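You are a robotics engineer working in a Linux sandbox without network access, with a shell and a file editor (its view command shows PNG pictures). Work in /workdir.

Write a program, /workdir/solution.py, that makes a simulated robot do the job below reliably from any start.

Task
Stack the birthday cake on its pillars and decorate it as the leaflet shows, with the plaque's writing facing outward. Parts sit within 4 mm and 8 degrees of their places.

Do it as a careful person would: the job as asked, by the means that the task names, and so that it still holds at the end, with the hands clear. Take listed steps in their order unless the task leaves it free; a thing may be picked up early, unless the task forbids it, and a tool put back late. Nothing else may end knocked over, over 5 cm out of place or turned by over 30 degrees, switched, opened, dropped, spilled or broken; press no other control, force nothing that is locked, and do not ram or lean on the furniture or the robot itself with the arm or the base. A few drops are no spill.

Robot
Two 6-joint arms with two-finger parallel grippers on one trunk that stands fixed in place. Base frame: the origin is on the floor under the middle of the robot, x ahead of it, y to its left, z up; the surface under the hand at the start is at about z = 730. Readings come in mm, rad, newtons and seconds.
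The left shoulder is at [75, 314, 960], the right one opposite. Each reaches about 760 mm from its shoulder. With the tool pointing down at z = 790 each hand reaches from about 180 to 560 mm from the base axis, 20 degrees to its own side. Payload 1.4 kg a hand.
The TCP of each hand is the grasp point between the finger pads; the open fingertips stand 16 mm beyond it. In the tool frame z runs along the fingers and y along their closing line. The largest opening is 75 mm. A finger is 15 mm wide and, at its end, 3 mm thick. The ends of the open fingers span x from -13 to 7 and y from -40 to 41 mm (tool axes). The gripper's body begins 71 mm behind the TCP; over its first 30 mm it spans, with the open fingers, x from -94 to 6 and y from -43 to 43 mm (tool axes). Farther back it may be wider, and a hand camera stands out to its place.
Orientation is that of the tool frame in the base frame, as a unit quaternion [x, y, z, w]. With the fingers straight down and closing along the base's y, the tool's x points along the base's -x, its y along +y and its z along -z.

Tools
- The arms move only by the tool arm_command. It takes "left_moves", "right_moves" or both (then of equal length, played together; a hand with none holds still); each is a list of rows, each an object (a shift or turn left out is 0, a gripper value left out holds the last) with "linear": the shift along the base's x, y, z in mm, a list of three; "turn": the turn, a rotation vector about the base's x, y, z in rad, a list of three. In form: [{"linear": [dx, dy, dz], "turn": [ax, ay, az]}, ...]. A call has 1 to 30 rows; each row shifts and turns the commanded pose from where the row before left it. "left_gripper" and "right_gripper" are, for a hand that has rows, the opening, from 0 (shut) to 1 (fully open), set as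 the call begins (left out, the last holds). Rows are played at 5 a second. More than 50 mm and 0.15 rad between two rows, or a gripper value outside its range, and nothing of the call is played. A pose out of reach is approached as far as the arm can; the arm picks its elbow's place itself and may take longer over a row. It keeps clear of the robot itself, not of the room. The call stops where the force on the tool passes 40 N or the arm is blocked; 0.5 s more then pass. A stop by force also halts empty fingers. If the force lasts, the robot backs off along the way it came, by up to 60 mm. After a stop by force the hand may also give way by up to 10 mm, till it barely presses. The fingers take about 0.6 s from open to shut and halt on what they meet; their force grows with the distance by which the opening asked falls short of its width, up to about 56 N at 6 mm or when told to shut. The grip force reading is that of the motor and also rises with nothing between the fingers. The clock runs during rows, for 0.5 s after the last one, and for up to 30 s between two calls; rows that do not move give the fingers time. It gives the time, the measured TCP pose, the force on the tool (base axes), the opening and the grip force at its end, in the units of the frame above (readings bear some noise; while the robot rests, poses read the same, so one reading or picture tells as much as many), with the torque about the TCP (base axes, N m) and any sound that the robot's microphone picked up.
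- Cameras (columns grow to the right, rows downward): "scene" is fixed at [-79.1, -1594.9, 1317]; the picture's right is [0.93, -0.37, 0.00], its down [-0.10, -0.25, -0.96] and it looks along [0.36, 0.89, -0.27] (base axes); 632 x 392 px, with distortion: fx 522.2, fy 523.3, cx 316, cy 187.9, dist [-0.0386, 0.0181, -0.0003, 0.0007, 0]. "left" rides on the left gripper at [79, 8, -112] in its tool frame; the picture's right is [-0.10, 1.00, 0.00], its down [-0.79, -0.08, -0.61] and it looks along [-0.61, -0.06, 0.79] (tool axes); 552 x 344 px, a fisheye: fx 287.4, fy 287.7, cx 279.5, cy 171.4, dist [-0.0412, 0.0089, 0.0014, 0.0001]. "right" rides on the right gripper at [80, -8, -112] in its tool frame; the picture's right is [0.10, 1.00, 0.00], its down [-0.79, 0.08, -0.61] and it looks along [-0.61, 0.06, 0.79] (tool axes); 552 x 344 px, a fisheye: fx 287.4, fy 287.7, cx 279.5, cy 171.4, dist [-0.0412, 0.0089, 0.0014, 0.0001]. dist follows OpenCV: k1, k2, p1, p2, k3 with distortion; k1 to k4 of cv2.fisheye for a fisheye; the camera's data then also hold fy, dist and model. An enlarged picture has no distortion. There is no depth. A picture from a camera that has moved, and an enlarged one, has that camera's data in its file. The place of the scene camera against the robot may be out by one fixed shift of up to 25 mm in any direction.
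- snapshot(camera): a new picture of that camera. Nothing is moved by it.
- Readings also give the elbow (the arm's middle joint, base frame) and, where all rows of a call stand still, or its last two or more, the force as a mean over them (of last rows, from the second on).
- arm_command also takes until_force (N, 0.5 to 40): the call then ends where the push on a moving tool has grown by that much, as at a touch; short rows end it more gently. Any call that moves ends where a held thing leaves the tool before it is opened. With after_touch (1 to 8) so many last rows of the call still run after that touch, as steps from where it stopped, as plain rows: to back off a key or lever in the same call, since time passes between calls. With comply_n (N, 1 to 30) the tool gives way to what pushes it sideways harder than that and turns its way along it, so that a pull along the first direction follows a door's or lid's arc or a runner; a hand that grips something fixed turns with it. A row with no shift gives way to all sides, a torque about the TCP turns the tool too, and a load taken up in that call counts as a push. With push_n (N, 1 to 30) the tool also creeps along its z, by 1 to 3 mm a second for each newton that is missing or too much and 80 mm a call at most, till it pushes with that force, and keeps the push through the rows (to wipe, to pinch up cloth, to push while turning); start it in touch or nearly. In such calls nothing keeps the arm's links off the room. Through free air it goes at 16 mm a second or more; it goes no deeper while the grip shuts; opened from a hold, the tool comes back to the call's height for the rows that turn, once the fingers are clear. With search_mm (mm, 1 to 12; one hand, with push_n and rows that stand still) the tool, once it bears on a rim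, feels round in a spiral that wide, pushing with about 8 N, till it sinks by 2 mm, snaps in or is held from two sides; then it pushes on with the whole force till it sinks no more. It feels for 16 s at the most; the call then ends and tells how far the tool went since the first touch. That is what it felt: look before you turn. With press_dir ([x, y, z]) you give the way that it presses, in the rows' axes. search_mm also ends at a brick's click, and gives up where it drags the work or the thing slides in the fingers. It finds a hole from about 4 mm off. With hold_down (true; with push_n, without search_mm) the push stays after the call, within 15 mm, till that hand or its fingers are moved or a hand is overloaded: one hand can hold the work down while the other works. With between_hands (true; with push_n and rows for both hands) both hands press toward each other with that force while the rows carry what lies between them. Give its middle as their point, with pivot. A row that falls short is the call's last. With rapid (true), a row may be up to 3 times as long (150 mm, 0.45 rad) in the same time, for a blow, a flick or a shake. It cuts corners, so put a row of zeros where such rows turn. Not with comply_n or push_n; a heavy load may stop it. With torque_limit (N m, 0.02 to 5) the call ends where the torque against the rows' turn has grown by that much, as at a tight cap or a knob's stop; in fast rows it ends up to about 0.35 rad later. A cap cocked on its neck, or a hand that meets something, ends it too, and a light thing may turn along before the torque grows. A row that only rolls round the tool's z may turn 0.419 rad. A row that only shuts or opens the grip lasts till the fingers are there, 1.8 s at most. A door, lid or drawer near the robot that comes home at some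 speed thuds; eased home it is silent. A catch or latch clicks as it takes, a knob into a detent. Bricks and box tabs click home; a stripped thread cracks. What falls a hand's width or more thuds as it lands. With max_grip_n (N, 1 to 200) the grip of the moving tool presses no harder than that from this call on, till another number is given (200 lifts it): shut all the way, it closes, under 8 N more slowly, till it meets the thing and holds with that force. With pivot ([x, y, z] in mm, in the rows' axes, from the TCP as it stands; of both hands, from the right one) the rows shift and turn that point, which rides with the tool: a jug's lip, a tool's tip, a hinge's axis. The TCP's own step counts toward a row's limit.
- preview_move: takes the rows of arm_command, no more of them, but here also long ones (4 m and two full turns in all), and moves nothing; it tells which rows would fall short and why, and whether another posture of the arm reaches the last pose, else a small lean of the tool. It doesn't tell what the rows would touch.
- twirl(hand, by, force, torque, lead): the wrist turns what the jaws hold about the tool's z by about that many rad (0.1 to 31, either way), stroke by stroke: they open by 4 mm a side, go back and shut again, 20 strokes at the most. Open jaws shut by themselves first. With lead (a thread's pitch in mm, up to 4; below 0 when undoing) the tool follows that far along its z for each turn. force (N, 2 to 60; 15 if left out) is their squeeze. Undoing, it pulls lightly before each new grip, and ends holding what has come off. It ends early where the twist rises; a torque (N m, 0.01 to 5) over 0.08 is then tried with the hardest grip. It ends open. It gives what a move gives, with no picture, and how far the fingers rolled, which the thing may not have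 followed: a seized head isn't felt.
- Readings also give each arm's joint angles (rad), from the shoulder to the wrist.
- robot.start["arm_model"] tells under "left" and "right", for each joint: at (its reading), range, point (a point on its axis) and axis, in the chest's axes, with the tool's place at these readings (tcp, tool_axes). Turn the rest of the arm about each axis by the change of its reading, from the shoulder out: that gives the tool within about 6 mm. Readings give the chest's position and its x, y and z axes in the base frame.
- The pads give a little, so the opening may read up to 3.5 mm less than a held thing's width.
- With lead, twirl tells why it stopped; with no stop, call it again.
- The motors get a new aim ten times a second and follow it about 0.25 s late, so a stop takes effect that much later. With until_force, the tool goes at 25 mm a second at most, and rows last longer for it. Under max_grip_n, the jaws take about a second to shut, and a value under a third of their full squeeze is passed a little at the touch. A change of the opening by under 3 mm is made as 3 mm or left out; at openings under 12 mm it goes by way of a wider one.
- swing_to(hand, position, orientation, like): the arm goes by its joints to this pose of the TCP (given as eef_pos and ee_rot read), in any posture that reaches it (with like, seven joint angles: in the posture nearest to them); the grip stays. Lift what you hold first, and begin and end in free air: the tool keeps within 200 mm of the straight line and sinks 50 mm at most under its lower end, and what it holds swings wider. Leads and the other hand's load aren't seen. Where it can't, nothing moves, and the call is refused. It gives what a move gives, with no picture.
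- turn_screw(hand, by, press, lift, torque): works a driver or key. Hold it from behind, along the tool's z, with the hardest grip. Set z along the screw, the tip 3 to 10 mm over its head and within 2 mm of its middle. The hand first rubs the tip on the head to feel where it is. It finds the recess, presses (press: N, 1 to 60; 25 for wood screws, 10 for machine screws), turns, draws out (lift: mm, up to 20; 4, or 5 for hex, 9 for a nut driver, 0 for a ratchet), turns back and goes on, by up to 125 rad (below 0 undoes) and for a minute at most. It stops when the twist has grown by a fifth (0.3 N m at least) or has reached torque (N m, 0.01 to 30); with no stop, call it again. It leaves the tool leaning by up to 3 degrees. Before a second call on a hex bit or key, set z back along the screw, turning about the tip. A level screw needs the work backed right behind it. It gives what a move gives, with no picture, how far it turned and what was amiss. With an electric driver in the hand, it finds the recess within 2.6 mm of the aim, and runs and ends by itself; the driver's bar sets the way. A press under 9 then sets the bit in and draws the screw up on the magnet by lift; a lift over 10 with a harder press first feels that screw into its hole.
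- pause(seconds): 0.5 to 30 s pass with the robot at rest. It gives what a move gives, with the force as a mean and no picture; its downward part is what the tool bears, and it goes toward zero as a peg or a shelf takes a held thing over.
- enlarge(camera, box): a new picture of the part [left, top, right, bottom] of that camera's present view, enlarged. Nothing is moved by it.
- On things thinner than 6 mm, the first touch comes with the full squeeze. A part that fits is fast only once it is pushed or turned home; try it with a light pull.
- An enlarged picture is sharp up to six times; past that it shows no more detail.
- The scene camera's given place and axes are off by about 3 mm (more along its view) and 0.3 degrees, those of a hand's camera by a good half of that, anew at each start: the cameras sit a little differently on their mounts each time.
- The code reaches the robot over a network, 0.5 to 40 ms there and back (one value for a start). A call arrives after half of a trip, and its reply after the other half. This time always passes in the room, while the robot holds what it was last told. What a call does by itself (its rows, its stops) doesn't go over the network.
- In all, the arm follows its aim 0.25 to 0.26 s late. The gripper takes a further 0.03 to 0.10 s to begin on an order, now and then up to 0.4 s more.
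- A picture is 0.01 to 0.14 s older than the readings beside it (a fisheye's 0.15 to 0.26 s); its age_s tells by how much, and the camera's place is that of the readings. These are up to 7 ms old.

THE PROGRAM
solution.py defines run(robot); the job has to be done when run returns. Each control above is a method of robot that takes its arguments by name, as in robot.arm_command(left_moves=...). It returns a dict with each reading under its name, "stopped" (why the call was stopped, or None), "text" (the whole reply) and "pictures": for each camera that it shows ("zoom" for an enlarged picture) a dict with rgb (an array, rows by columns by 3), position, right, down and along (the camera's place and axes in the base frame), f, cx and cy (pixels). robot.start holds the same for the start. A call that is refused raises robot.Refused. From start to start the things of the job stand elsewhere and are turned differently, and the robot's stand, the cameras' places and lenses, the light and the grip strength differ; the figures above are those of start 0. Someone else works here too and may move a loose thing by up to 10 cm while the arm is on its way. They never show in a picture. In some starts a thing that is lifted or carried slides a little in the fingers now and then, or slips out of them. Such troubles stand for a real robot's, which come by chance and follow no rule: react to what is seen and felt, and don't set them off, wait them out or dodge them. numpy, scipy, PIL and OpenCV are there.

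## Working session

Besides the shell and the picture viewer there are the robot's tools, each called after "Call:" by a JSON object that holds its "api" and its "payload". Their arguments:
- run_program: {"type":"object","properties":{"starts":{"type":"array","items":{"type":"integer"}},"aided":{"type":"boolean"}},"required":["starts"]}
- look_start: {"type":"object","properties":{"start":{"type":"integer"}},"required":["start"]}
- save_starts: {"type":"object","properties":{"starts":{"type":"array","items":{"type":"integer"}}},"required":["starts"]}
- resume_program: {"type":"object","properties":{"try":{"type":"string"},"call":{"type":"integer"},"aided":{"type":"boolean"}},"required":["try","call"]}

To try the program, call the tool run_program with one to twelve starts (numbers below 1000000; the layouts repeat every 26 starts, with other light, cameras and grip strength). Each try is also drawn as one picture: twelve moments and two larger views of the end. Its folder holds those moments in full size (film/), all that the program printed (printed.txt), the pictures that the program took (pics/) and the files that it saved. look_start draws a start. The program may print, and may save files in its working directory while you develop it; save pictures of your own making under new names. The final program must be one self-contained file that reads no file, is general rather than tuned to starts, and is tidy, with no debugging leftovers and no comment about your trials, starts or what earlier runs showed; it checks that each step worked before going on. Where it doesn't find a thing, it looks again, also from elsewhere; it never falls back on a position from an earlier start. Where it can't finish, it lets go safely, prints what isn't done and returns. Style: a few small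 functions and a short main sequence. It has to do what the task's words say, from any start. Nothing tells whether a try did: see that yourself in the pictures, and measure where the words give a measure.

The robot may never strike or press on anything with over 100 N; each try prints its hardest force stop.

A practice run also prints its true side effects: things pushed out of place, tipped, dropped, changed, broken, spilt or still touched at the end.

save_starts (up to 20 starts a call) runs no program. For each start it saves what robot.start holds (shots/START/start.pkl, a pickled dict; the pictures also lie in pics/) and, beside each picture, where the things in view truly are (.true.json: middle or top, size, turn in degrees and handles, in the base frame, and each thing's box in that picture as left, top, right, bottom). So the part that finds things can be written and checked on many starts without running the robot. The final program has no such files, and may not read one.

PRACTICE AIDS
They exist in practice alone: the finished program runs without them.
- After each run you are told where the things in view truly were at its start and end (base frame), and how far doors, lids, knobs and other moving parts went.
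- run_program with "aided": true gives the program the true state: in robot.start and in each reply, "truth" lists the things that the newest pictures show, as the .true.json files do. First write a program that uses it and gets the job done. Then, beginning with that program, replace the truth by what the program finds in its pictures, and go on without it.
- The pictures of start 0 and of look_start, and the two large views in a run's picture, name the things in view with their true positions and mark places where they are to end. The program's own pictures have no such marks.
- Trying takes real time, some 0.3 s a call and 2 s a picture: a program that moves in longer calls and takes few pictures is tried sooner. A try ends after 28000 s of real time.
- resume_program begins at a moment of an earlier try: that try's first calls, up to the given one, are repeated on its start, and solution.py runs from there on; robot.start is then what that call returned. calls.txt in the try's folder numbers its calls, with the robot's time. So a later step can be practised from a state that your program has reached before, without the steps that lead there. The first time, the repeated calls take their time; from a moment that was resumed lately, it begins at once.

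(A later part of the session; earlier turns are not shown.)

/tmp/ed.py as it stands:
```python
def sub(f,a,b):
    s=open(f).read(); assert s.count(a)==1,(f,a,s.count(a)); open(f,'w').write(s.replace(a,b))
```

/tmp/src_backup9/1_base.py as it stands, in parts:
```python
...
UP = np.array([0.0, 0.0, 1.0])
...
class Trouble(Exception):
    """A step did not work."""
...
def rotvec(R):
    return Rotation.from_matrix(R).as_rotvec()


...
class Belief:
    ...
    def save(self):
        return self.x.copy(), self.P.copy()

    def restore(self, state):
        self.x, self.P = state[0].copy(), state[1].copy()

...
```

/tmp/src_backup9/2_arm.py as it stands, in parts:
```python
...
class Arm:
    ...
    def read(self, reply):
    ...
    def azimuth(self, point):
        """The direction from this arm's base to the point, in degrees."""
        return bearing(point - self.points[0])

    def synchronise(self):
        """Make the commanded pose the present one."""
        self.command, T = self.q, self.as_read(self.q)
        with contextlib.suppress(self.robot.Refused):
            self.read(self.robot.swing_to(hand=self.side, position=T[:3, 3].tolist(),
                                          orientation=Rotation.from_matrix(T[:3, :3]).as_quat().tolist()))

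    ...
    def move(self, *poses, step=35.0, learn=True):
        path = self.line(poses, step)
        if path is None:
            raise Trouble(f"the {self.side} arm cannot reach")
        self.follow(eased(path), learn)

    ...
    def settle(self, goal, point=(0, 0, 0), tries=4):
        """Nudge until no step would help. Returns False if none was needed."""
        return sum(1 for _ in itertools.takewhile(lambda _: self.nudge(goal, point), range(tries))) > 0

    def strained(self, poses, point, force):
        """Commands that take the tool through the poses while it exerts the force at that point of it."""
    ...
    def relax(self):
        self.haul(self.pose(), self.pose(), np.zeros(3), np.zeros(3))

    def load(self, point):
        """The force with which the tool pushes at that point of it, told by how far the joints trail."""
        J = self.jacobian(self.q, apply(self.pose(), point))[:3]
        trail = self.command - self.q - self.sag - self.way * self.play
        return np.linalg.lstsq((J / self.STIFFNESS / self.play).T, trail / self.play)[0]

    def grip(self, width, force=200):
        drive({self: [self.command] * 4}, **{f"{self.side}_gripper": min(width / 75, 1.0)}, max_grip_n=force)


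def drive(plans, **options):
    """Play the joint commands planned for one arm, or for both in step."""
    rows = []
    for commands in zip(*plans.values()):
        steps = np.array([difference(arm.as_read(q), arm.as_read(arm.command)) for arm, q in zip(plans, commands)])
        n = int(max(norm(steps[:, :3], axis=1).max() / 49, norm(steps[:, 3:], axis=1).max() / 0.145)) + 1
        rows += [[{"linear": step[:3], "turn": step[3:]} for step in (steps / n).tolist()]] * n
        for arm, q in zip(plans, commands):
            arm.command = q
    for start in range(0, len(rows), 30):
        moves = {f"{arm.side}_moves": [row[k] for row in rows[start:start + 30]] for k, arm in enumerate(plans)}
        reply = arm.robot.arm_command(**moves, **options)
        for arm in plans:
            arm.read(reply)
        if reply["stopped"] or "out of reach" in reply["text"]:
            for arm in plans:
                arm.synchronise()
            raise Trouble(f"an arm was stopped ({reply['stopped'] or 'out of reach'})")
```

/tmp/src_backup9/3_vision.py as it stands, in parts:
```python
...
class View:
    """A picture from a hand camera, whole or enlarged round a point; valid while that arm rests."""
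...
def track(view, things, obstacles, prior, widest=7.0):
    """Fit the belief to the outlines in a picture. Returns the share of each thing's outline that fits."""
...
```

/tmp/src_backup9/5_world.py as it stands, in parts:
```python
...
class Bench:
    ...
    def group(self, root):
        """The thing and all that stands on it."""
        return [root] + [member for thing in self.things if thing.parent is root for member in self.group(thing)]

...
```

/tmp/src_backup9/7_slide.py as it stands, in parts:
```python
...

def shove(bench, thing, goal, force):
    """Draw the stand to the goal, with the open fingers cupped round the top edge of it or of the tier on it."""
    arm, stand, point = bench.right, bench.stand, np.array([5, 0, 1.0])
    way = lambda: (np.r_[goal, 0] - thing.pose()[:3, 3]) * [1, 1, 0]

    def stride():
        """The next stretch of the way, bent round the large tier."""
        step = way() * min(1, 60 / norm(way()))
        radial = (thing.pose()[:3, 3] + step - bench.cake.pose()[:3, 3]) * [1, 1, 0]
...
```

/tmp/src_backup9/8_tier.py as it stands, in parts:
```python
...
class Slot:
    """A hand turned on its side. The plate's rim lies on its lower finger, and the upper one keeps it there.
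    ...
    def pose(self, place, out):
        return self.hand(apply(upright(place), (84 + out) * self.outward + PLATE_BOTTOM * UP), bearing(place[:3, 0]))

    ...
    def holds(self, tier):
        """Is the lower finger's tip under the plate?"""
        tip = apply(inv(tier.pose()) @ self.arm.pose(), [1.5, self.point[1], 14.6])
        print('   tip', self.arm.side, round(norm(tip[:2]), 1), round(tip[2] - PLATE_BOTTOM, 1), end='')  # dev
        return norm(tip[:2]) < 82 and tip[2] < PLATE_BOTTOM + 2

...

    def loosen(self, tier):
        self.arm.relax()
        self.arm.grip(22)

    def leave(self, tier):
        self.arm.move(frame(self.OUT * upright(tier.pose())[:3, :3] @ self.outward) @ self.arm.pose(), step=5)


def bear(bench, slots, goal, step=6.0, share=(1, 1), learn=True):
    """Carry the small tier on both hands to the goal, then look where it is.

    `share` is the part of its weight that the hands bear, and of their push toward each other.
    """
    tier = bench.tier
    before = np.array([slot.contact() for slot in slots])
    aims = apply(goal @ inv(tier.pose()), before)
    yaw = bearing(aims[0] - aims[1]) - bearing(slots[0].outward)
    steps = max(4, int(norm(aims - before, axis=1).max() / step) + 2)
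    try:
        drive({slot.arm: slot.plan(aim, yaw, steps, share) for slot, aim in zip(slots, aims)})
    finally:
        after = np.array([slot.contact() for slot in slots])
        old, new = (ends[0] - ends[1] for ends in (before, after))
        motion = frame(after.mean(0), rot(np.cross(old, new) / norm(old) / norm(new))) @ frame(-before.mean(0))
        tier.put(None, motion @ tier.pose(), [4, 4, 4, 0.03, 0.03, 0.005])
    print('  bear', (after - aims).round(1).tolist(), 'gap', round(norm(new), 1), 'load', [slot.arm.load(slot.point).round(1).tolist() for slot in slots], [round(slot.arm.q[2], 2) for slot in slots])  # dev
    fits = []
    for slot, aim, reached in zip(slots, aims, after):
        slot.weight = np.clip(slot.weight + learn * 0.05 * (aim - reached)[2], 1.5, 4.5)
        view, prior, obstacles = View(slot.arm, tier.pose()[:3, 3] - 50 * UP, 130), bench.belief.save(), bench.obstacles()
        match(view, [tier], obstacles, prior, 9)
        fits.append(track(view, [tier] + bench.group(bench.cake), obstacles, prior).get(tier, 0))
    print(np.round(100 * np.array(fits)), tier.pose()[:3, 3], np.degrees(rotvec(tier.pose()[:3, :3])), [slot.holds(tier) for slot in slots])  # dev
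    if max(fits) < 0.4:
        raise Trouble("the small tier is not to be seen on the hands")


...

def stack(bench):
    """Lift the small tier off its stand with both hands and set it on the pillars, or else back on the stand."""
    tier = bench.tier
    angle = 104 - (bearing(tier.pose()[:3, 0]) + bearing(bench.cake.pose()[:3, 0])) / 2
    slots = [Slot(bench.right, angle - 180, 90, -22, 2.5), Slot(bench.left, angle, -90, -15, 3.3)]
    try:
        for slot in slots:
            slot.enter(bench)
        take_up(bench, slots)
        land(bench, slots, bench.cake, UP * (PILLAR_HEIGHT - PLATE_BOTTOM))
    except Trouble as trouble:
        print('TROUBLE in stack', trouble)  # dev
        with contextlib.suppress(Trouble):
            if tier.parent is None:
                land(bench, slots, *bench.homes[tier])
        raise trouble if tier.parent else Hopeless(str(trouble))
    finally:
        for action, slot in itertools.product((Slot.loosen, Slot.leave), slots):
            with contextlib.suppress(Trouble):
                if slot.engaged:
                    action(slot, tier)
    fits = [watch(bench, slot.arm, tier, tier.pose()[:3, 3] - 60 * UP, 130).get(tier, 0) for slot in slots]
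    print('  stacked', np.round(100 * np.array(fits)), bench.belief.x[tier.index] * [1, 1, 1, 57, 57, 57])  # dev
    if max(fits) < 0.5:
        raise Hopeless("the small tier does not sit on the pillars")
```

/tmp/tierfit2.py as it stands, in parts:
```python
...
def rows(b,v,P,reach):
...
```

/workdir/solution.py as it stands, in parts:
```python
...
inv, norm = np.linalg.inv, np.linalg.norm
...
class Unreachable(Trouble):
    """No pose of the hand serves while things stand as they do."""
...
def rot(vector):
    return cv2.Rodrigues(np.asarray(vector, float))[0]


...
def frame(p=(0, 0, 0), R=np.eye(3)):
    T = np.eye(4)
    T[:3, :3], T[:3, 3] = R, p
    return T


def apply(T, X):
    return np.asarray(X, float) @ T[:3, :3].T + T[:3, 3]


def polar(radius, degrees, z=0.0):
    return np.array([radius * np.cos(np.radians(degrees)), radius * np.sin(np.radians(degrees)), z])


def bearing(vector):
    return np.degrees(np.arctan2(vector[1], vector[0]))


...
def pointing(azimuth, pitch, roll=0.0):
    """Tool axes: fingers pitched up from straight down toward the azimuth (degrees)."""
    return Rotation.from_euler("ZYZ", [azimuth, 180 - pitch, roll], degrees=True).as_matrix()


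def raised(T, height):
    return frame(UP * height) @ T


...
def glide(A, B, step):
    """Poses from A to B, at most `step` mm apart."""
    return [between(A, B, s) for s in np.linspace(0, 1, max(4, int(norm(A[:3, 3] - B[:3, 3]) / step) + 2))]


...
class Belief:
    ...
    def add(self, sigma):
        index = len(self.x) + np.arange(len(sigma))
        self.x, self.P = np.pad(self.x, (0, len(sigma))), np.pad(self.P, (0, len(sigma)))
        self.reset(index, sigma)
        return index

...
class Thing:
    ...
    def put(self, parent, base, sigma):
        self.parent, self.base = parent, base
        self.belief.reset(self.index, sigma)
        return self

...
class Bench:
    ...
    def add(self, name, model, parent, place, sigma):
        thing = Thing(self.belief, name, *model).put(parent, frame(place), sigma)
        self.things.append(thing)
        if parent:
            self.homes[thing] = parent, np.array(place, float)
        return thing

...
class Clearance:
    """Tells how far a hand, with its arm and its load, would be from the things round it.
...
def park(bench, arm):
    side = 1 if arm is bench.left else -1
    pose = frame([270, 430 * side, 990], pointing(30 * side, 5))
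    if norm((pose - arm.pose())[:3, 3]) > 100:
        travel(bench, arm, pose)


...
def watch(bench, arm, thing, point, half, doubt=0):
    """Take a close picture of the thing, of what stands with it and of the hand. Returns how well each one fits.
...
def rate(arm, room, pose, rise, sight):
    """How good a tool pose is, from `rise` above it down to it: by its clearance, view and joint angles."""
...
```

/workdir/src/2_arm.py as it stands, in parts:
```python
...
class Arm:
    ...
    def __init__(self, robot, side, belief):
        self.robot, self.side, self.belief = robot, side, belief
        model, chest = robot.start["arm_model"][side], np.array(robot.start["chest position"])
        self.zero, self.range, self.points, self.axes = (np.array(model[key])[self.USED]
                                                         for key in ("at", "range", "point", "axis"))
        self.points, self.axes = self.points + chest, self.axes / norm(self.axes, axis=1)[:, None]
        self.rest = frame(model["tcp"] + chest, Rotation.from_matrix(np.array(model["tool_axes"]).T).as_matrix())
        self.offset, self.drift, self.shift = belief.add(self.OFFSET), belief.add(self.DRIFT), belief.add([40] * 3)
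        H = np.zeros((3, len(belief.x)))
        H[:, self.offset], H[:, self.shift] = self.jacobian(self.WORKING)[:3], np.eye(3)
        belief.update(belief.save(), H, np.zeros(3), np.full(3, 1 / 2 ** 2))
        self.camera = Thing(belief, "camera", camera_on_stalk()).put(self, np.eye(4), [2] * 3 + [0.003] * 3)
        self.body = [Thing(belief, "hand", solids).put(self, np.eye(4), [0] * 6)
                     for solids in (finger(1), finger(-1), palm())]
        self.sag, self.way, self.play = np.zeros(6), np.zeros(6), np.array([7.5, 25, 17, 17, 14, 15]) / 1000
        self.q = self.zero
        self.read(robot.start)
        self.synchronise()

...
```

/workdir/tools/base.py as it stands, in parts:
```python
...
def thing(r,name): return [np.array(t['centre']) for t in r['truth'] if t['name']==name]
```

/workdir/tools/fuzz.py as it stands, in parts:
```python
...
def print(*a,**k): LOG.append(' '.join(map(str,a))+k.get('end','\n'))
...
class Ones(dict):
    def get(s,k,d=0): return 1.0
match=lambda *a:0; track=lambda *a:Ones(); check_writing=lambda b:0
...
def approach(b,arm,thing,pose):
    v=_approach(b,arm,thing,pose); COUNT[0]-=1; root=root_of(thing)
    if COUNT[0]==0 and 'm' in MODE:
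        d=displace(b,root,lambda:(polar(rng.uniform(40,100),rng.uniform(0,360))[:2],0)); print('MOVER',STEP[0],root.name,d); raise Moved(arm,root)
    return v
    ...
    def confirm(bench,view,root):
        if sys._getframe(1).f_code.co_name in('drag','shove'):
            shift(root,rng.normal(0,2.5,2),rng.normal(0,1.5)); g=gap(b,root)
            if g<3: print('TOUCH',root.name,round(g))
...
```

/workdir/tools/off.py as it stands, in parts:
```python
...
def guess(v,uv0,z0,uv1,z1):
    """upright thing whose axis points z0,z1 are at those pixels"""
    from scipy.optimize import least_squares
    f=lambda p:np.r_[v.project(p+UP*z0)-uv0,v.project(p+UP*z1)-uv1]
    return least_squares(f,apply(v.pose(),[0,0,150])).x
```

View /tmp/m.png

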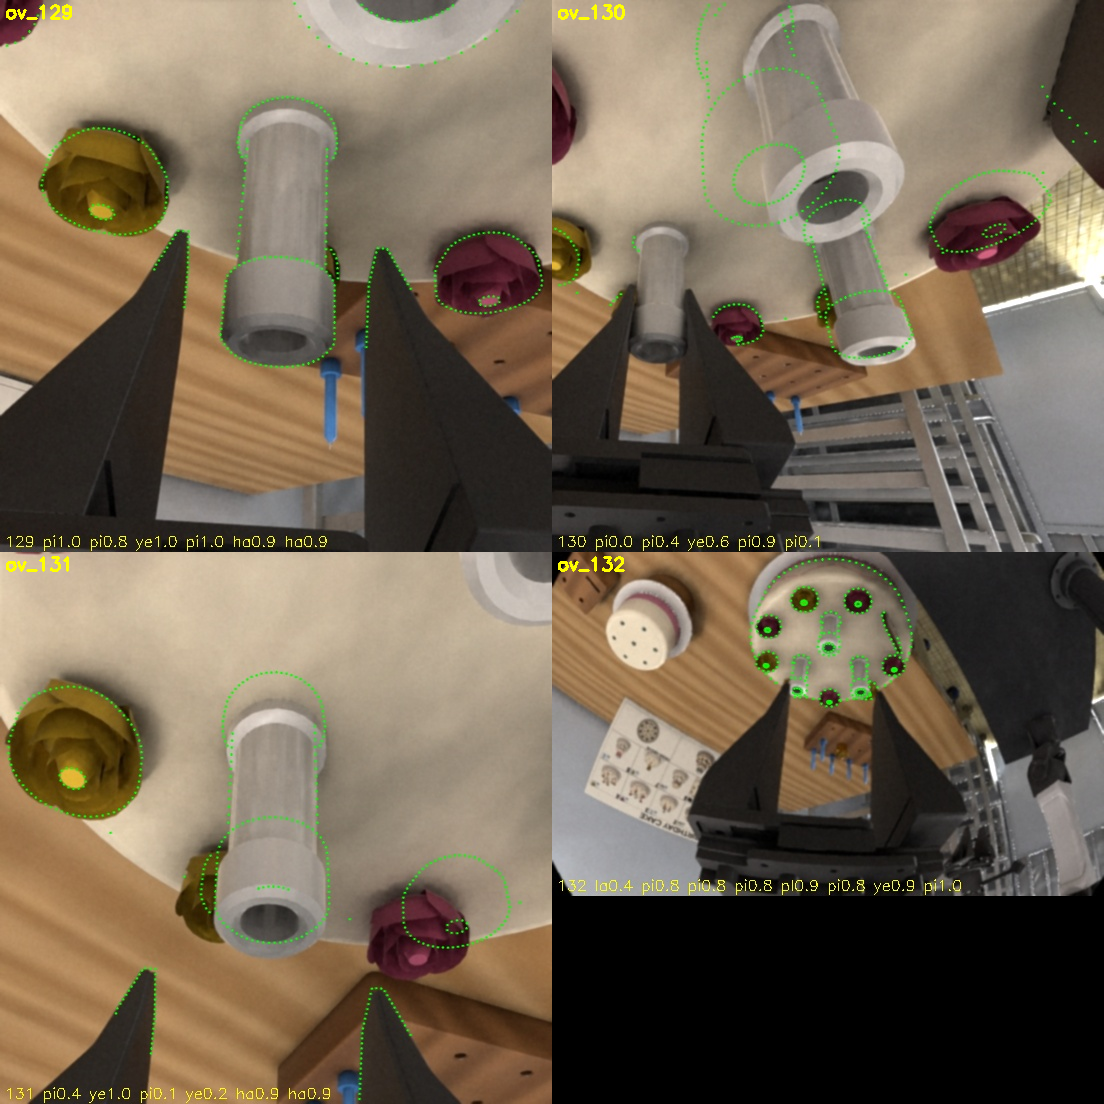

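```bash
cd /workdir; cat > /tmp/e1.py <<'E'
exec(open('/tmp/ed.py').read())
sub('src/8_tier.py', '''    fits = []
    for slot, aim, reached in zip(slots, aims, after):
        slot.weight = np.clip(slot.weight + learn * 0.05 * (aim - reached)[2], 1.5, 4.5)
        view, prior, obstacles = View(slot.arm, tier.pose()[:3, 3] - 50 * UP, 130), bench.belief.save(), bench.obstacles()
        match(view, [tier], obstacles, prior, 9)
        fits.append(track(view, [tier] + bench.group(bench.cake), obstacles, prior).get(tier, 0))
    print(np.round(100 * np.array(fits)), tier.pose()[:3, 3], np.degrees(rotvec(tier.pose()[:3, :3])), [slot.holds(tier) for slot in slots])  # dev
    if max(fits) < 0.4:
        raise Trouble("the small tier is not to be seen on the hands")
''', '''    for slot, aim, reached in zip(slots, aims, after):
        slot.weight = np.clip(slot.weight + learn * 0.05 * (aim - reached)[2], 1.5, 4.5)
    sight_tier(bench, slots)
''')
sub('src/8_tier.py', '''def bear(bench, slots, goal,''', '''def sight_tier(bench, slots):
    """Fit the carried tier in both hands' pictures, one after the other in the order that fits better."""
    tier, belief, obstacles = bench.tier, bench.belief, bench.obstacles()
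    views = [View(slot.arm, tier.pose()[:3, 3] - 50 * UP, 130) for slot in slots]

    def fit(view):
        prior = belief.save()
        match(view, [tier], obstacles, prior, 9)
        return track(view, [tier] + bench.group(bench.cake), obstacles, prior).get(tier, 0)

    start, guesses = belief.save(), []
    for order in (views, views[::-1]):
        belief.restore(start)
        guesses.append(([fit(view) for view in order], belief.save()))
    fits, state = max(guesses, key=lambda guess: sum(guess[0]))
    belief.restore(state)
    print(np.round([100 * np.array(g[0]) for g in guesses]).tolist(), tier.pose()[:3, 3], np.degrees(rotvec(tier.pose()[:3, :3])), [slot.holds(tier) for slot in slots])  # dev
    if max(fits) < 0.4:
        raise Trouble("the small tier is not to be seen on the hands")


def bear(bench, slots, goal,''')
E
python3 /tmp/e1.py; cat tools/fuzz.py | head -120
```

```text
# fuzz.py MODE SEED...: dry runs with random arm errors; MODE has j (jitter layout), s (slips), m (mover); layout = seed % 26
exec(open('tools/offb.py').read())
exec(open('src/9_main.py').read())
import builtins,traceback
BLOCKS=dict([(0, (384, -445, 10)), (1, (486, -487, 0)), (2, (537, -431, -13)), (3, (388, -438, 18)), (4, (379, -371, -7)), (5, (514, -497, 0)), (6, (406, -471, 11)), (7, (375, -420, 2)), (8, (540, -499, 4)), (9, (459, -490, -12)), (10, (364, -400, 34)), (11, (445, -491, -14)), (12, (471, -478, -24)), (13, (598, -411, -13)), (14, (403, -460, -9)), (15, (453, -480, 17)), (16, (360, -443, 33)), (17, (496, -493, 18)), (18, (622, -487, -12)), (19, (410, -432, 5)), (20, (566, -482, -13)), (21, (545, -454, 3)), (22, (598, -423, -9)), (23, (420, -366, 14)), (24, (543, -466, -16)), (25, (611, -433, 17))])
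MODE=sys.argv[1]; LOG=[]
def print(*a,**k): LOG.append(' '.join(map(str,a))+k.get('end','\n'))
_grip,_grasp,_layout,_leaflet,_approach,_Bench=Arm.grip,grasp,layout,leaflet,approach,Bench
def grip(s,w,f=200):
    _grip(s,w,f)
    if w==0: s.width=HOLDS[CUR[0]].width
Arm.grip=grip; CUR=['pillar']
def grasp(b,a,p,*k): CUR[0]=p.name; _grasp(b,a,p,*k)
class Ones(dict):
    def get(s,k,d=0): return 1.0
match=lambda *a:0; track=lambda *a:Ones(); check_writing=lambda b:0
def footprint(b,t):
    X=lathe([(0,140)]) if t is b.cake else lathe([(0,65)]) if t is b.stand else t.solids[0].points
    return cv2.convexHull(np.float32(apply(t.pose(),X)[:,:2]))
def gap(b,t):
    F=footprint(b,t); G=[footprint(b,o) for o in (b.cake,b.stand,b.tray,b.block) if o is not t]
    return min(min(min(-cv2.pointPolygonTest(g,tuple(map(float,p)),True) for p in F[:,0]),min(-cv2.pointPolygonTest(F,tuple(map(float,p)),True) for p in g[:,0])) for g in G)
def shift(t,d,a):
    T=t.pose(); t.put(None,frame(T[:3,3]+[*d,0],turned(a)@T[:3,:3]),[0]*6)
def displace(b,t,draw):
    T=t.pose()
    for _ in range(50):
        d,a=draw(); shift(t,d,a)
        if gap(b,t)>15: return d
        t.put(None,T,[0]*6)
def layout(s):
    b=_layout(s); x,y,a=BLOCKS[s]; b.block.put(None,frame([x,y,779],turned(a)),[0]*6)
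    if 'j' in MODE:
        for t,sa in((b.cake,3),(b.stand,3),(b.tray,8),(b.block,8)): displace(b,t,lambda:(rng.normal(0,15,2),rng.normal(0,sa)))
    for arm in (b.left,b.right):
        i=np.r_[arm.offset,arm.shift]; b.belief.x[i]=rng.multivariate_normal(np.zeros(9),b.belief.P[np.ix_(i,i)],check_valid='ignore')
    return b
def refit(bench,view,part):
    if 's' in MODE and rng.random()<0.1:
        pivot=apply(part.local(),UP*HOLDS[part.name].height); a=rng.normal(0,.12); print('SWING',part.name,round(a*57))
        part.base=frame(pivot+[0,0,rng.uniform(0,5)],rot([0,a,0]))@frame(-pivot)@part.local()
def leaflet(b):
    for item in _leaflet(b):
        print('STEP',item[0]); STEP[0]=item[0]; yield item
        if item[0]==UNTIL: return
def approach(b,arm,thing,pose):
    v=_approach(b,arm,thing,pose); COUNT[0]-=1; root=root_of(thing)
    if COUNT[0]==0 and 'm' in MODE:
        d=displace(b,root,lambda:(polar(rng.uniform(40,100),rng.uniform(0,360))[:2],0)); print('MOVER',STEP[0],root.name,d); raise Moved(arm,root)
    return v
UNTIL=None
for seed in map(int,sys.argv[2:]):
    rng=np.random.default_rng(seed); Bench=_Bench; LOG.clear(); b=dry(seed%26); STEP=['']; COUNT=[rng.integers(1,40)]
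    def confirm(bench,view,root):
        if sys._getframe(1).f_code.co_name in('drag','shove'):
            shift(root,rng.normal(0,2.5,2),rng.normal(0,1.5)); g=gap(b,root)
            if g<3: print('TOUCH',root.name,round(g))
    b.found={b.room}; Bench=lambda r:b; t=time.time(); home=b.stand.pose()[:2,3]
    try: run(b.left.robot)
    except Exception: print('CRASH',traceback.format_exc())
    text=''.join(LOG); open(f'/tmp/fz_{MODE}_{seed}.txt','w').write(text); ev=collections.Counter(); step=''
    for l in text.split('\n'):
        if l.startswith('STEP'): step=l[5:]
        for key in('TROUBLE','CRASH','TOUCH','MOVER','Not done'):
            if key in l and 'earlier step' not in l: ev[step+': '+l[l.index(key):][:90]]+=1
    builtins.print(seed,f'L{seed%26} {time.time()-t:.0f}s stand {norm(b.stand.pose()[:2,3]-home):.0f}','FAIL' if 'Not done' in text or 'CRASH' in text else 'ok',*[f'\n     {k} x{v}' for k,v in ev.items()],flush=True)
```

```bash
cd /workdir; export OMP_NUM_THREADS=1; cat src/[1-9]_*.py | grep -v '# dev$' > solution.py; python3 -m py_compile solution.py && wc -l solution.py; grep -n "print\|open(" solution.py; grep -n "#" solution.py; cat > /tmp/lint.py <<'E'
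import ast,builtins,collections
src=open('solution.py').read(); tree=ast.parse(src)
loads=collections.Counter(n.id for n in ast.walk(tree) if isinstance(n,ast.Name) and isinstance(n.ctx,ast.Load))
attrs=collections.Counter(n.attr for n in ast.walk(tree) if isinstance(n,ast.Attribute) and isinstance(n.ctx,ast.Load))
defined=set(dir(builtins))
for n in ast.walk(tree):
    if isinstance(n,(ast.FunctionDef,ast.ClassDef)):
        defined.add(n.name)
        if not loads[n.name] and not attrs[n.name] and not n.name.startswith('__'): print('unused def',n.name)
    if isinstance(n,ast.Name) and isinstance(n.ctx,ast.Store): defined.add(n.id)
    if isinstance(n,ast.arg): defined.add(n.arg)
    if isinstance(n,ast.alias):
        defined.add(n.asname or n.name)
        if not loads[n.asname or n.name]: print('unused import',n.name)
    if isinstance(n,ast.ExceptHandler) and n.name: defined.add(n.name)
    if isinstance(n,ast.Attribute) and isinstance(n.ctx,ast.Store) and not attrs[n.attr]: print('unused attr',n.attr)
print('undefined',set(loads)-defined)
for f in ast.walk(tree):
    if isinstance(f,ast.FunctionDef):
        st={n.id for n in ast.walk(f) if isinstance(n,ast.Name) and isinstance(n.ctx,ast.Store)}|{a.arg for a in f.args.args}
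        ld={n.id for n in ast.walk(f) if isinstance(n,ast.Name) and isinstance(n.ctx,ast.Load)}
        if st-ld-{'_','self'}: print(f.name,'unused',st-ld-{'_','self'})
for n in tree.body:
    if isinstance(n,ast.Assign):
        for t in ast.walk(n):
            if isinstance(t,ast.Name) and isinstance(t.ctx,ast.Store) and not loads[t.id]: print('unused const',t.id)
print('longest',sorted(((f.end_lineno-f.lineno+1,f.name) for f in ast.walk(tree) if isinstance(f,ast.FunctionDef)),reverse=True)[:8], max(map(len,src.split('\n'))))
E
python3 /tmp/lint.py; python3 tools/fuzz.py s 3 | tail -5
```

```text
1653 solution.py
1249:    footprints = [cv2.convexHull(np.float32(apply(thing.pose(), thing.solids[0].points)[:, :2])) for thing in things]
1250:    gap = lambda spot: min(-cv2.pointPolygonTest(footprint, spot, True) for footprint in footprints)
1650:            print(f"Not done: {words}: {trouble}")
36:# ---------------------------------------------------------------- geometry
211:# ---------------------------------------------------------------- arms
239:    WORKING = np.array([0.04, 0.85, 1.35, 0.9, np.pi / 2, 0])  # in this posture the errors cancel at the fingertips
459:# ---------------------------------------------------------------- vision
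461:# Weights on log red, green and blue that make a colour stand out, and the contrast to expect of it.
690:# ---------------------------------------------------------------- the things
691:# A tier's frame lies in the middle of its top; a part's frame is where it meets the surface that it stands in.
705:# How unsure a pose is (mm, rad): of a thing on the table, of a part in a hole, and of one between the pads.
777:# How each part is held: grip height, opening, width between the pads, squeeze, length of its pin, hand pitches.
787:# ---------------------------------------------------------------- the bench
993:# ---------------------------------------------------------------- placing parts
1225:# ---------------------------------------------------------------- sliding things over the table
1341:# ---------------------------------------------------------------- carrying the small tier
1530:# ---------------------------------------------------------------- the job
1531:# The large tier stands beyond the reach of the hands, so it is slid to where each step can be done: (spot, yaw).
unused def run
undefined set()
loosen unused {'tier'}
longest [(47, 'shove'), (33, 'travel'), (26, 'outlines'), (24, 'match'), (24, 'choose'), (23, 'stack'), (23, 'align'), (20, 'track')] 148
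3 L3 97s stand 1 ok
```

```bash
cd /workdir; export OMP_NUM_THREADS=1; python3 tools/fuzz.py s 3 >/dev/null; cp /tmp/fz_s_3.txt /tmp/fz_s_3_before.txt; cat > /tmp/e2.py <<'E'
exec(open('/tmp/ed.py').read())
sub('src/8_tier.py', '''    def loosen(self, tier):''', '''    def loosen(self):''')
sub('src/8_tier.py', '''        for action, slot in itertools.product((Slot.loosen, Slot.leave), slots):
            with contextlib.suppress(Trouble):
                if slot.engaged:
                    action(slot, tier)
''', '''        release([slot for slot in slots if slot.engaged], tier)
''')
sub('src/8_tier.py', '''def stack(bench):''', '''def release(slots, tier):
    """Loosen both hands before either one leaves the plate."""
    for slot in slots:
        with contextlib.suppress(Trouble):
            slot.loosen()
    for slot in slots:
        with contextlib.suppress(Trouble):
            slot.leave(tier)


def stack(bench):''')
sub('src/2_arm.py', '''def drive(plans, **options):''', '''def play(arms, rows, options):
    """Send one call's rows. Returns why they were cut short, if they were."""
    robot, moves = arms[0].robot, {f"{arm.side}_moves": [row[k] for row in rows] for k, arm in enumerate(arms)}
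    try:
        reply = robot.arm_command(**moves, **options)
    except robot.Refused as refusal:
        return f"refused: {refusal}"
    for arm in arms:
        arm.read(reply)
    return reply["stopped"] or ("out of reach" if "out of reach" in reply["text"] else None)


def drive(plans, **options):''')
sub('src/2_arm.py', '''        moves = {f"{arm.side}_moves": [row[k] for row in rows[start:start + 30]] for k, arm in enumerate(plans)}
        reply = arm.robot.arm_command(**moves, **options)
        for arm in plans:
            arm.read(reply)
        if reply["stopped"] or "out of reach" in reply["text"]:
            for arm in plans:
                arm.synchronise()
            raise Trouble(f"an arm was stopped ({reply['stopped'] or 'out of reach'})")''', '''        cause = play(list(plans), rows[start:start + 30], options)
        if cause:
            for arm in plans:
                arm.synchronise()
            raise Trouble(f"an arm was stopped ({cause})")''')
s=open('src/7_slide.py').read(); i=s.index('def shove(')
s=s[:i]+'''class Cup:
    """The right hand's open fingers, cupped round the top edge of the stand or of the tier on it, to draw it to a goal.

    The hand's lean is three angles: pitched over the thing, skewed from the way, and heeled away from the shoulder.
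    """

    POINT = np.array([5, 0, 1.0])

    def __init__(self, bench, thing, goal):
        self.bench, self.arm, self.thing, self.goal, self.lean = bench, bench.right, thing, np.r_[goal, 0], None

    def way(self):
        return (self.goal - self.thing.pose()[:3, 3]) * [1, 1, 0]

    def stride(self):
        """The next stretch of the way, bent round the large tier."""
        step = self.way() * min(1, 60 / norm(self.way()))
        radial = (self.thing.pose()[:3, 3] + step - self.bench.cake.pose()[:3, 3]) * [1, 1, 0]
        return step + radial * max(0, 215 / norm(radial) - 1)

    def pose(self, gap):
        """The tool pose with the fingers so far behind the thing."""
        pitch, skew, heel = self.lean
        middle, away = self.thing.pose()[:3, 3], bearing(-self.stride()) + skew
        axes = rot(polar(np.radians(heel), self.arm.azimuth(middle) - 90)) @ pointing(away, pitch)
        return frame(middle + polar(50.5 + gap, away, -3), axes) @ frame(-self.POINT)

    def suit(self):
        """Choose the lean that serves best at both ends of the way."""
        room = Clearance(self.bench, self.arm, but=[self.thing, self.bench.stand])

        def merit(lean):
            self.lean = pitch, skew, heel = lean
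            ends = self.pose(14), frame(self.way()) @ self.pose(0)
            return min(rate(self.arm, room, T, 30, T[:3, 3]) for T in ends) - pitch / 10 - skew ** 2 / 100 - heel ** 2 / 20

        self.lean = max(itertools.product(range(10, 50, 5), (0, 12, -12, 24, -24), (0, 4, 8)), key=merit)
        print('  lean', self.lean, round(max(merit(self.lean), -99), 1))  # dev
        if merit(self.lean) < -12:
            raise Unreachable("there is no way to slide the stand")

    def draw(self, force):
        """Draw the stand along by one stretch, then look where it is."""
        arm, stand, start, stride = self.arm, self.bench.stand, self.pose(0), self.stride()
        poses = glide(arm.pose(), start, 2) + glide(start, frame(stride) @ start, 5)
        drive({arm: arm.strained(poses, self.POINT, force * (stride / norm(stride) - UP * np.tan(np.radians(self.lean[0]))))})
        moved = (apply(arm.pose(), self.POINT) - apply(start, self.POINT)) * [1, 1, 0]
        stand.put(None, frame(moved) @ stand.pose(), [4, 4, 0.3, 0, 0, 0.06])
        confirm(self.bench, View(arm, self.thing.pose()[:3, 3], 90), stand)
        print('   shove', self.lean, moved, arm.load(self.POINT), stand.pose()[:2, 3], round(bearing(stand.pose()[:3, 0])))  # dev


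def shove(bench, thing, goal, force):
    """Slide the stand to the goal by the thing: the stand itself, or the tier on it."""
    arm, stand, cup = bench.right, bench.stand, Cup(bench, thing, goal)
    if norm(cup.way()) < 16:
        return
    park(bench, bench.left)
    arm.grip(70)
    cup.suit()
    approach(bench, arm, thing, raised(cup.pose(14), 30))
    arm.move(cup.pose(14), step=8)
    watch(bench, arm, stand, thing.pose()[:3, 3], 90)
    arm.settle(cup.pose(9), cup.POINT, tries=2)
    bench.homes.setdefault(stand, (None, stand.pose()[:3, 3]))
    for _ in range(8):
        if norm(cup.way()) >= 12:
            cup.draw(force)
    arm.relax()
    arm.move(frame(-10 * arm.pose()[:3, 0] * [1, 1, 0] + 5 * UP) @ arm.pose(), raised(arm.pose(), 30), step=8)
    if norm(cup.way()) > 25:
        raise Trouble("the stand does not follow the hand")
'''
open('src/7_slide.py','w').write(s)
sub('tools/fuzz.py',"in('drag','shove')","in('drag','draw')")
E
python3 /tmp/e2.py; python3 tools/fuzz.py s 3; diff /tmp/fz_s_3.txt /tmp/fz_s_3_before.txt && echo same; cat src/[1-9]_*.py | grep -v '# dev$' > solution.py; python3 -m py_compile solution.py && wc -l solution.py; python3 /tmp/lint.py
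```

```text
3 L3 79s stand 1 ok
same
1692 solution.py
unused def run
undefined set()
longest [(33, 'travel'), (26, 'outlines'), (24, 'match'), (24, 'choose'), (23, 'align'), (20, 'track'), (20, 'stack'), (20, 'shove')] 148
```

Call:
{"api": "run_program", "payload": {"starts": [130,131,132,133,134,135]}}

```text
start 130: the program ran to its end; ended at 1694 s after 812 calls; force stops 0; side effects: none; picture: runs/052_start130/film.png
truly, at the start (base frame, mm): large cake tier middle [571.0, -36.0, 775.0], turned -96.0 degrees; small cake tier middle [558.0, -297.0, 807.0], turned -95.0 degrees; pink sugar rose middle [401.0, 368.0, 760.0], turned -78.0 degrees; yellow sugar rose middle [412.0, 317.0, 760.0], turned -78.0 degrees; pink sugar rose middle [423.0, 266.0, 760.0], turned -78.0 degrees; yellow sugar rose middle [434.0, 215.0, 760.0], turned -78.0 degrees; yellow sugar rose middle [445.0, 165.0, 760.0], turned -78.0 degrees; pink sugar rose middle [450.0, 379.0, 760.0], turned -78.0 degrees; yellow sugar rose middle [461.0, 328.0, 760.0], turned -78.0 degrees; pink sugar rose middle [473.0, 277.0, 760.0], turned -78.0 degrees; gold crown middle [484.0, 226.0, 765.0], turned -78.0 degrees; blue candle middle [495.0, 176.0, 782.0], turned -78.0 degrees; blue candle middle [500.0, 390.0, 782.0], turned -78.0 degrees; blue candle middle [511.0, 339.0, 782.0], turned -78.0 degrees; blue candle middle [522.0, 288.0, 782.0], turned -78.0 degrees; blue candle middle [534.0, 237.0, 782.0], turned -78.0 degrees
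truly, at the end (base frame, mm): large cake tier middle [311.0, -57.0, 775.0], turned -96.0 degrees; small cake tier middle [310.0, -57.0, 904.0], turned -96.0 degrees; pink sugar rose middle [350.0, -143.0, 818.0], turned -146.0 degrees; yellow sugar rose middle [395.0, -98.0, 818.0], turned -138.0 degrees; pink sugar rose middle [366.0, 18.0, 818.0], turned -114.0 degrees; yellow sugar rose middle [402.0, -34.0, 818.0], turned 178.0 degrees; yellow sugar rose middle [304.0, 36.0, 818.0], turned -164.0 degrees; pink sugar rose middle [234.0, -110.0, 818.0], turned 129.0 degrees; yellow sugar rose middle [286.0, -147.0, 818.0], turned -143.0 degrees; pink sugar rose middle [246.0, 10.0, 818.0], turned -145.0 degrees; gold crown middle [310.0, -57.0, 944.0], turned -108.0 degrees; blue candle middle [352.0, -62.0, 961.0], turned -136.0 degrees; blue candle middle [327.0, -96.0, 961.0], turned -116.0 degrees; blue candle middle [286.0, -92.0, 961.0], turned -128.0 degrees; blue candle middle [334.0, -23.0, 961.0], turned -101.0 degrees; blue candle middle [268.0, -54.0, 961.0], turned -94.0 degrees

start 131: the program ran to its end; ended at 1715 s after 837 calls; force stops 0; side effects: none; picture: runs/052_start131/film.png
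truly, at the start (base frame, mm): large cake tier middle [588.0, -30.0, 775.0], turned -93.0 degrees; small cake tier middle [442.0, -281.0, 807.0], turned -89.0 degrees; pink sugar rose middle [491.0, 395.0, 760.0], turned -102.0 degrees; yellow sugar rose middle [481.0, 344.0, 760.0], turned -102.0 degrees; pink sugar rose middle [470.0, 293.0, 760.0], turned -102.0 degrees; yellow sugar rose middle [459.0, 242.0, 760.0], turned -102.0 degrees; yellow sugar rose middle [449.0, 191.0, 760.0], turned -102.0 degrees; pink sugar rose middle [541.0, 385.0, 760.0], turned -102.0 degrees; yellow sugar rose middle [531.0, 334.0, 760.0], turned -102.0 degrees; pink sugar rose middle [520.0, 283.0, 760.0], turned -102.0 degrees; gold crown middle [509.0, 232.0, 765.0], turned -102.0 degrees; blue candle middle [499.0, 181.0, 782.0], turned -102.0 degrees; blue candle middle [591.0, 374.0, 782.0], turned -102.0 degrees; blue candle middle [580.0, 323.0, 782.0], turned -102.0 degrees; blue candle middle [570.0, 272.0, 782.0], turned -102.0 degrees; blue candle middle [559.0, 221.0, 782.0], turned -102.0 degrees
truly, at the end (base frame, mm): large cake tier middle [312.0, -60.0, 775.0], turned -94.0 degrees; small cake tier middle [311.0, -60.0, 904.0], turned -93.0 degrees; pink sugar rose middle [364.0, 18.0, 818.0], turned -159.0 degrees; yellow sugar rose middle [290.0, -151.0, 818.0], turned -171.0 degrees; pink sugar rose middle [353.0, -144.0, 818.0], turned -115.0 degrees; yellow sugar rose middle [402.0, -34.0, 818.0], turned 161.0 degrees; yellow sugar rose middle [397.0, -98.0, 818.0], turned -151.0 degrees; pink sugar rose middle [245.0, 5.0, 818.0], turned -127.0 degrees; yellow sugar rose middle [302.0, 34.0, 818.0], turned 160.0 degrees; pink sugar rose middle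 [237.0, -115.0, 818.0], turned 148.0 degrees; gold crown middle [311.0, -59.0, 944.0], turned -102.0 degrees; blue candle middle [330.0, -97.0, 961.0], turned -114.0 degrees; blue candle middle [292.0, -22.0, 961.0], turned -166.0 degrees; blue candle middle [269.0, -57.0, 961.0], turned 175.0 degrees; blue candle middle [334.0, -24.0, 961.0], turned -151.0 degrees; blue candle middle [288.0, -94.0, 961.0], turned -138.0 degrees

start 132: the program ran to its end; ended at 1786 s after 872 calls; force stops 0; side effects: none; picture: runs/052_start132/film.png
truly, at the start (base frame, mm): large cake tier middle [587.0, -20.0, 775.0], turned -89.0 degrees; small cake tier middle [552.0, -265.0, 807.0], turned -90.0 degrees; pink sugar rose middle [448.0, 371.0, 760.0], turned -88.0 degrees; yellow sugar rose middle [449.0, 319.0, 760.0], turned -88.0 degrees; pink sugar rose middle [451.0, 267.0, 760.0], turned -88.0 degrees; yellow sugar rose middle [453.0, 215.0, 760.0], turned -88.0 degrees; yellow sugar rose middle [454.0, 163.0, 760.0], turned -88.0 degrees; pink sugar rose middle [498.0, 373.0, 760.0], turned -88.0 degrees; yellow sugar rose middle [500.0, 321.0, 760.0], turned -88.0 degrees; pink sugar rose middle [502.0, 269.0, 760.0], turned -88.0 degrees; gold crown middle [504.0, 217.0, 765.0], turned -88.0 degrees; blue candle middle [505.0, 165.0, 782.0], turned -88.0 degrees; blue candle middle [549.0, 375.0, 782.0], turned -88.0 degrees; blue candle middle [551.0, 323.0, 782.0], turned -88.0 degrees; blue candle middle [553.0, 271.0, 782.0], turned -88.0 degrees; blue candle middle [555.0, 219.0, 782.0], turned -88.0 degrees
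truly, at the end (base frame, mm): large cake tier middle [307.0, -56.0, 775.0], turned -90.0 degrees; small cake tier middle [306.0, -56.0, 904.0], turned -90.0 degrees; pink sugar rose middle [354.0, 24.0, 818.0], turned -120.0 degrees; yellow sugar rose middle [395.0, -89.0, 818.0], turned -106.0 degrees; pink sugar rose middle [354.0, -138.0, 818.0], turned -138.0 degrees; yellow sugar rose middle [395.0, -25.0, 818.0], turned -68.0 degrees; yellow sugar rose middle [290.0, -149.0, 818.0], turned -128.0 degrees; pink sugar rose middle [235.0, 4.0, 818.0], turned -128.0 degrees; yellow sugar rose middle [291.0, 36.0, 818.0], turned 172.0 degrees; pink sugar rose middle [235.0, -116.0, 818.0], turned 157.0 degrees; gold crown middle [306.0, -56.0, 944.0], turned -104.0 degrees; blue candle middle [327.0, -93.0, 961.0], turned -97.0 degrees; blue candle middle [327.0, -20.0, 961.0], turned -149.0 degrees; blue candle middle [348.0, -56.0, 961.0], turned -128.0 degrees; blue candle middle [285.0, -93.0, 961.0], turned -160.0 degrees; blue candle middle [264.0, -56.0, 961.0], turned -135.0 degrees

start 133: the program ran to its end; ended at 1762 s after 863 calls; force stops 0; side effects: none; picture: runs/052_start133/film.png
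truly, at the start (base frame, mm): large cake tier middle [610.0, -39.0, 775.0], turned -87.0 degrees; small cake tier middle [564.0, -293.0, 807.0], turned -94.0 degrees; pink sugar rose middle [510.0, 382.0, 760.0], turned -91.0 degrees; yellow sugar rose middle [509.0, 330.0, 760.0], turned -91.0 degrees; pink sugar rose middle [507.0, 278.0, 760.0], turned -91.0 degrees; yellow sugar rose middle [506.0, 226.0, 760.0], turned -91.0 degrees; yellow sugar rose middle [505.0, 174.0, 760.0], turned -91.0 degrees; pink sugar rose middle [561.0, 380.0, 760.0], turned -91.0 degrees; yellow sugar rose middle [559.0, 328.0, 760.0], turned -91.0 degrees; pink sugar rose middle [558.0, 276.0, 760.0], turned -91.0 degrees; gold crown middle [557.0, 224.0, 765.0], turned -91.0 degrees; blue candle middle [556.0, 172.0, 782.0], turned -91.0 degrees; blue candle middle [612.0, 379.0, 782.0], turned -91.0 degrees; blue candle middle [610.0, 327.0, 782.0], turned -91.0 degrees; blue candle middle [609.0, 275.0, 782.0], turned -91.0 degrees; blue candle middle [608.0, 223.0, 782.0], turned -91.0 degrees
truly, at the end (base frame, mm): large cake tier middle [309.0, -50.0, 775.0], turned -89.0 degrees; small cake tier middle [308.0, -49.0, 904.0], turned -89.0 degrees; pink sugar rose middle [354.0, 32.0, 818.0], turned -112.0 degrees; yellow sugar rose middle [398.0, -80.0, 818.0], turned -157.0 degrees; pink sugar rose middle [357.0, -130.0, 818.0], turned -129.0 degrees; yellow sugar rose middle [396.0, -16.0, 818.0], turned -63.0 degrees; yellow sugar rose middle [295.0, -143.0, 818.0], turned -123.0 degrees; pink sugar rose middle [235.0, 8.0, 818.0], turned -153.0 degrees; yellow sugar rose middle [290.0, 41.0, 818.0], turned 177.0 degrees; pink sugar rose middle [238.0, -112.0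, 818.0], turned 146.0 degrees; gold crown middle [307.0, -49.0, 944.0], turned -137.0 degrees; blue candle middle [329.0, -85.0, 961.0], turned -98.0 degrees; blue candle middle [266.0, -50.0, 961.0], turned -161.0 degrees; blue candle middle [287.0, -86.0, 961.0], turned -155.0 degrees; blue candle middle [350.0, -48.0, 961.0], turned -124.0 degrees; blue candle middle [328.0, -12.0, 961.0], turned -131.0 degrees

start 134: the program ran to its end; ended at 1774 s after 857 calls; force stops 0; side effects: none; picture: runs/052_start134/film.png
truly, at the start (base frame, mm): large cake tier middle [604.0, -46.0, 775.0], turned -89.0 degrees; small cake tier middle [551.0, -301.0, 807.0], turned -90.0 degrees; pink sugar rose middle [410.0, 340.0, 760.0], turned -72.0 degrees; yellow sugar rose middle [425.0, 290.0, 760.0], turned -72.0 degrees; pink sugar rose middle [441.0, 241.0, 760.0], turned -72.0 degrees; yellow sugar rose middle [457.0, 191.0, 760.0], turned -72.0 degrees; yellow sugar rose middle [473.0, 142.0, 760.0], turned -72.0 degrees; pink sugar rose middle [458.0, 356.0, 760.0], turned -72.0 degrees; yellow sugar rose middle [474.0, 306.0, 760.0], turned -72.0 degrees; pink sugar rose middle [490.0, 257.0, 760.0], turned -72.0 degrees; gold crown middle [506.0, 207.0, 765.0], turned -72.0 degrees; blue candle middle [522.0, 158.0, 782.0], turned -72.0 degrees; blue candle middle [507.0, 371.0, 782.0], turned -72.0 degrees; blue candle middle [523.0, 322.0, 782.0], turned -72.0 degrees; blue candle middle [539.0, 272.0, 782.0], turned -72.0 degrees; blue candle middle [554.0, 223.0, 782.0], turned -72.0 degrees
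truly, at the end (base frame, mm): large cake tier middle [307.0, -56.0, 775.0], turned -92.0 degrees; small cake tier middle [306.0, -56.0, 904.0], turned -92.0 degrees; pink sugar rose middle [350.0, -140.0, 818.0], turned -138.0 degrees; yellow sugar rose middle [393.0, -93.0, 818.0], turned -137.0 degrees; pink sugar rose middle [357.0, 22.0, 818.0], turned -108.0 degrees; yellow sugar rose middle [396.0, -29.0, 818.0], turned -57.0 degrees; yellow sugar rose middle [295.0, 36.0, 818.0], turned -145.0 degrees; pink sugar rose middle [233.0, -114.0, 818.0], turned 151.0 degrees; yellow sugar rose middle [287.0, -148.0, 818.0], turned -123.0 degrees; pink sugar rose middle [238.0, 7.0, 818.0], turned -112.0 degrees; gold crown middle [307.0, -56.0, 944.0], turned -100.0 degrees; blue candle middle [329.0, -20.0, 961.0], turned -110.0 degrees; blue candle middle [326.0, -93.0, 961.0], turned -107.0 degrees; blue candle middle [349.0, -57.0, 961.0], turned -124.0 degrees; blue candle middle [285.0, -91.0, 961.0], turned -114.0 degrees; blue candle middle [265.0, -55.0, 961.0], turned -140.0 degrees

start 135: the program ran to its end; ended at 1721 s after 823 calls; force stops 0; side effects: none; picture: runs/052_start135/film.png
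truly, at the start (base frame, mm): large cake tier middle [603.0, -34.0, 775.0], turned -95.0 degrees; small cake tier middle [535.0, -290.0, 807.0], turned -90.0 degrees; pink sugar rose middle [473.0, 415.0, 760.0], turned -88.0 degrees; yellow sugar rose middle [475.0, 363.0, 760.0], turned -88.0 degrees; pink sugar rose middle [476.0, 311.0, 760.0], turned -88.0 degrees; yellow sugar rose middle [478.0, 259.0, 760.0], turned -88.0 degrees; yellow sugar rose middle [479.0, 207.0, 760.0], turned -88.0 degrees; pink sugar rose middle [524.0, 417.0, 760.0], turned -88.0 degrees; yellow sugar rose middle [526.0, 365.0, 760.0], turned -88.0 degrees; pink sugar rose middle [527.0, 313.0, 760.0], turned -88.0 degrees; gold crown middle [529.0, 261.0, 765.0], turned -88.0 degrees; blue candle middle [530.0, 209.0, 782.0], turned -88.0 degrees; blue candle middle [575.0, 418.0, 782.0], turned -88.0 degrees; blue candle middle [577.0, 366.0, 782.0], turned -88.0 degrees; blue candle middle [578.0, 314.0, 782.0], turned -88.0 degrees; blue candle middle [580.0, 262.0, 782.0], turned -88.0 degrees
truly, at the end (base frame, mm): large cake tier middle [306.0, -60.0, 775.0], turned -97.0 degrees; small cake tier middle [306.0, -59.0, 904.0], turned -97.0 degrees; pink sugar rose middle [363.0, 15.0, 818.0], turned -150.0 degrees; yellow sugar rose middle [390.0, -102.0, 818.0], turned -123.0 degrees; pink sugar rose middle [344.0, -146.0, 818.0], turned -149.0 degrees; yellow sugar rose middle [397.0, -39.0, 818.0], turned -84.0 degrees; yellow sugar rose middle [280.0, -150.0, 818.0], turned -126.0 degrees; pink sugar rose middle [242.0, 8.0, 818.0], turned -134.0 degrees; yellow sugar rose middle [301.0, 33.0, 818.0], turned 168.0 degrees; pink sugar rose middle [228.0, -112.0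, 818.0], turned 140.0 degrees; gold crown middle [306.0, -59.0, 944.0], turned -138.0 degrees; blue candle middle [322.0, -98.0, 961.0], turned -117.0 degrees; blue candle middle [264.0, -54.0, 961.0], turned -165.0 degrees; blue candle middle [281.0, -93.0, 961.0], turned -143.0 degrees; blue candle middle [347.0, -64.0, 961.0], turned -144.0 degrees; blue candle middle [331.0, -26.0, 961.0], turned -134.0 degrees
```

```bash
cd /workdir; ls runs/052_start130 runs/052_start130/film; ls runs/052_start130/pics | tail -30; cat runs/052_start13?/printed.txt; grep -n "snapshot\|enlarge" runs/052_start130/calls.txt | tail -16 | cut -c1-200
```

```text
runs/052_start130:
calls.txt
film
film.png
pics
printed.txt
solution.py

runs/052_start130/film:
00_0s.png
01_58s.png
02_98s.png
03_166s.png
04_271s.png
05_421s.png
06_580s.png
07_799s.png
08_988s.png
09_1232s.png
10_1445s.png
11_1694s.png
818_zoom.json
818_zoom.png
824_zoom.json
824_zoom.png
827_zoom.json
827_zoom.png
829_zoom.json
829_zoom.png
832_zoom.json
832_zoom.png
843_zoom.json
843_zoom.png
845_zoom.json
845_zoom.png
849_zoom.json
849_zoom.png
855_zoom.json
855_zoom.png
859_right.json
859_right.png
862_zoom.json
862_zoom.png
864_zoom.json
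864_zoom.png
868_zoom.json
868_zoom.png
870_zoom.json
870_zoom.png
872_zoom.json
872_zoom.png
752:752 1548.7 s enlarge
756:756 1555.3 s enlarge
762:762 1568.4 s enlarge
765:765 1577.3 s enlarge
767:767 1579.7 s enlarge
770:770 1583.9 s enlarge
780:780 1602.9 s enlarge
782:782 1608.1 s enlarge
786:786 1615.4 s enlarge
792:792 1628.9 s enlarge
796:796 1642.4 s snapshot
799:799 1659.9 s enlarge
801:801 1662.4 s enlarge
805:805 1671.2 s enlarge
807:807 1677.0 s enlarge
809:809 1682.6 s enlarge
```

```bash
cd /workdir; cat > tools/endpics.py <<'E'
# endpics.py RUN: for each try, the last whole picture of the right hand (stand search), the last candle's close-up and the plaque's face
import sys,glob,json,cv2,numpy as np
rows=[]
for d in sorted(glob.glob(f'runs/{sys.argv[1]}_*')):
    pics=sorted(glob.glob(d+'/pics/*.png'),key=lambda f:int(f.split('/')[-1].split('_')[0]))
    k=max(i for i,f in enumerate(pics) if f.endswith('_right.png'))
    def brown(f):
        im=cv2.resize(cv2.imread(f),(64,64)).astype(float); j=json.load(open(f[:-4]+'.json')); return j
    ims=[cv2.imread(pics[k]),cv2.imread(pics[k-1])]
    # the plaque's face: pictures taken from the robot's side, low over the large tier, looking along +x
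    cand=[f for f in pics if f.endswith('zoom.png') and (lambda j:j['along'][0]>0.3 and abs(j['along'][1])<0.25 and j['position'][0]<300 and -130<j['position'][1]<60 and j['position'][2]<1000)(json.load(open(f[:-4]+'.json')))]
    ims.append(cv2.imread(cand[-1]) if cand else np.zeros((9,9,3),np.uint8))
    ims=[cv2.resize(np.clip(im*min(2.2,225/max(1,np.percentile(im,99))),0,255).astype(np.uint8),(int(300*im.shape[1]/im.shape[0]),300),interpolation=cv2.INTER_AREA) for im in ims]
    row=np.hstack(ims); cv2.putText(row,d[-3:],(4,20),0,0.7,(0,255,255),2); rows.append(row)
w=max(r.shape[1] for r in rows); cv2.imwrite('/tmp/m.png',np.vstack([np.pad(r,((0,0),(0,w-r.shape[1]),(0,0))) for r in rows]))
E
python3 tools/endpics.py 052
```

```text
(no output)
```

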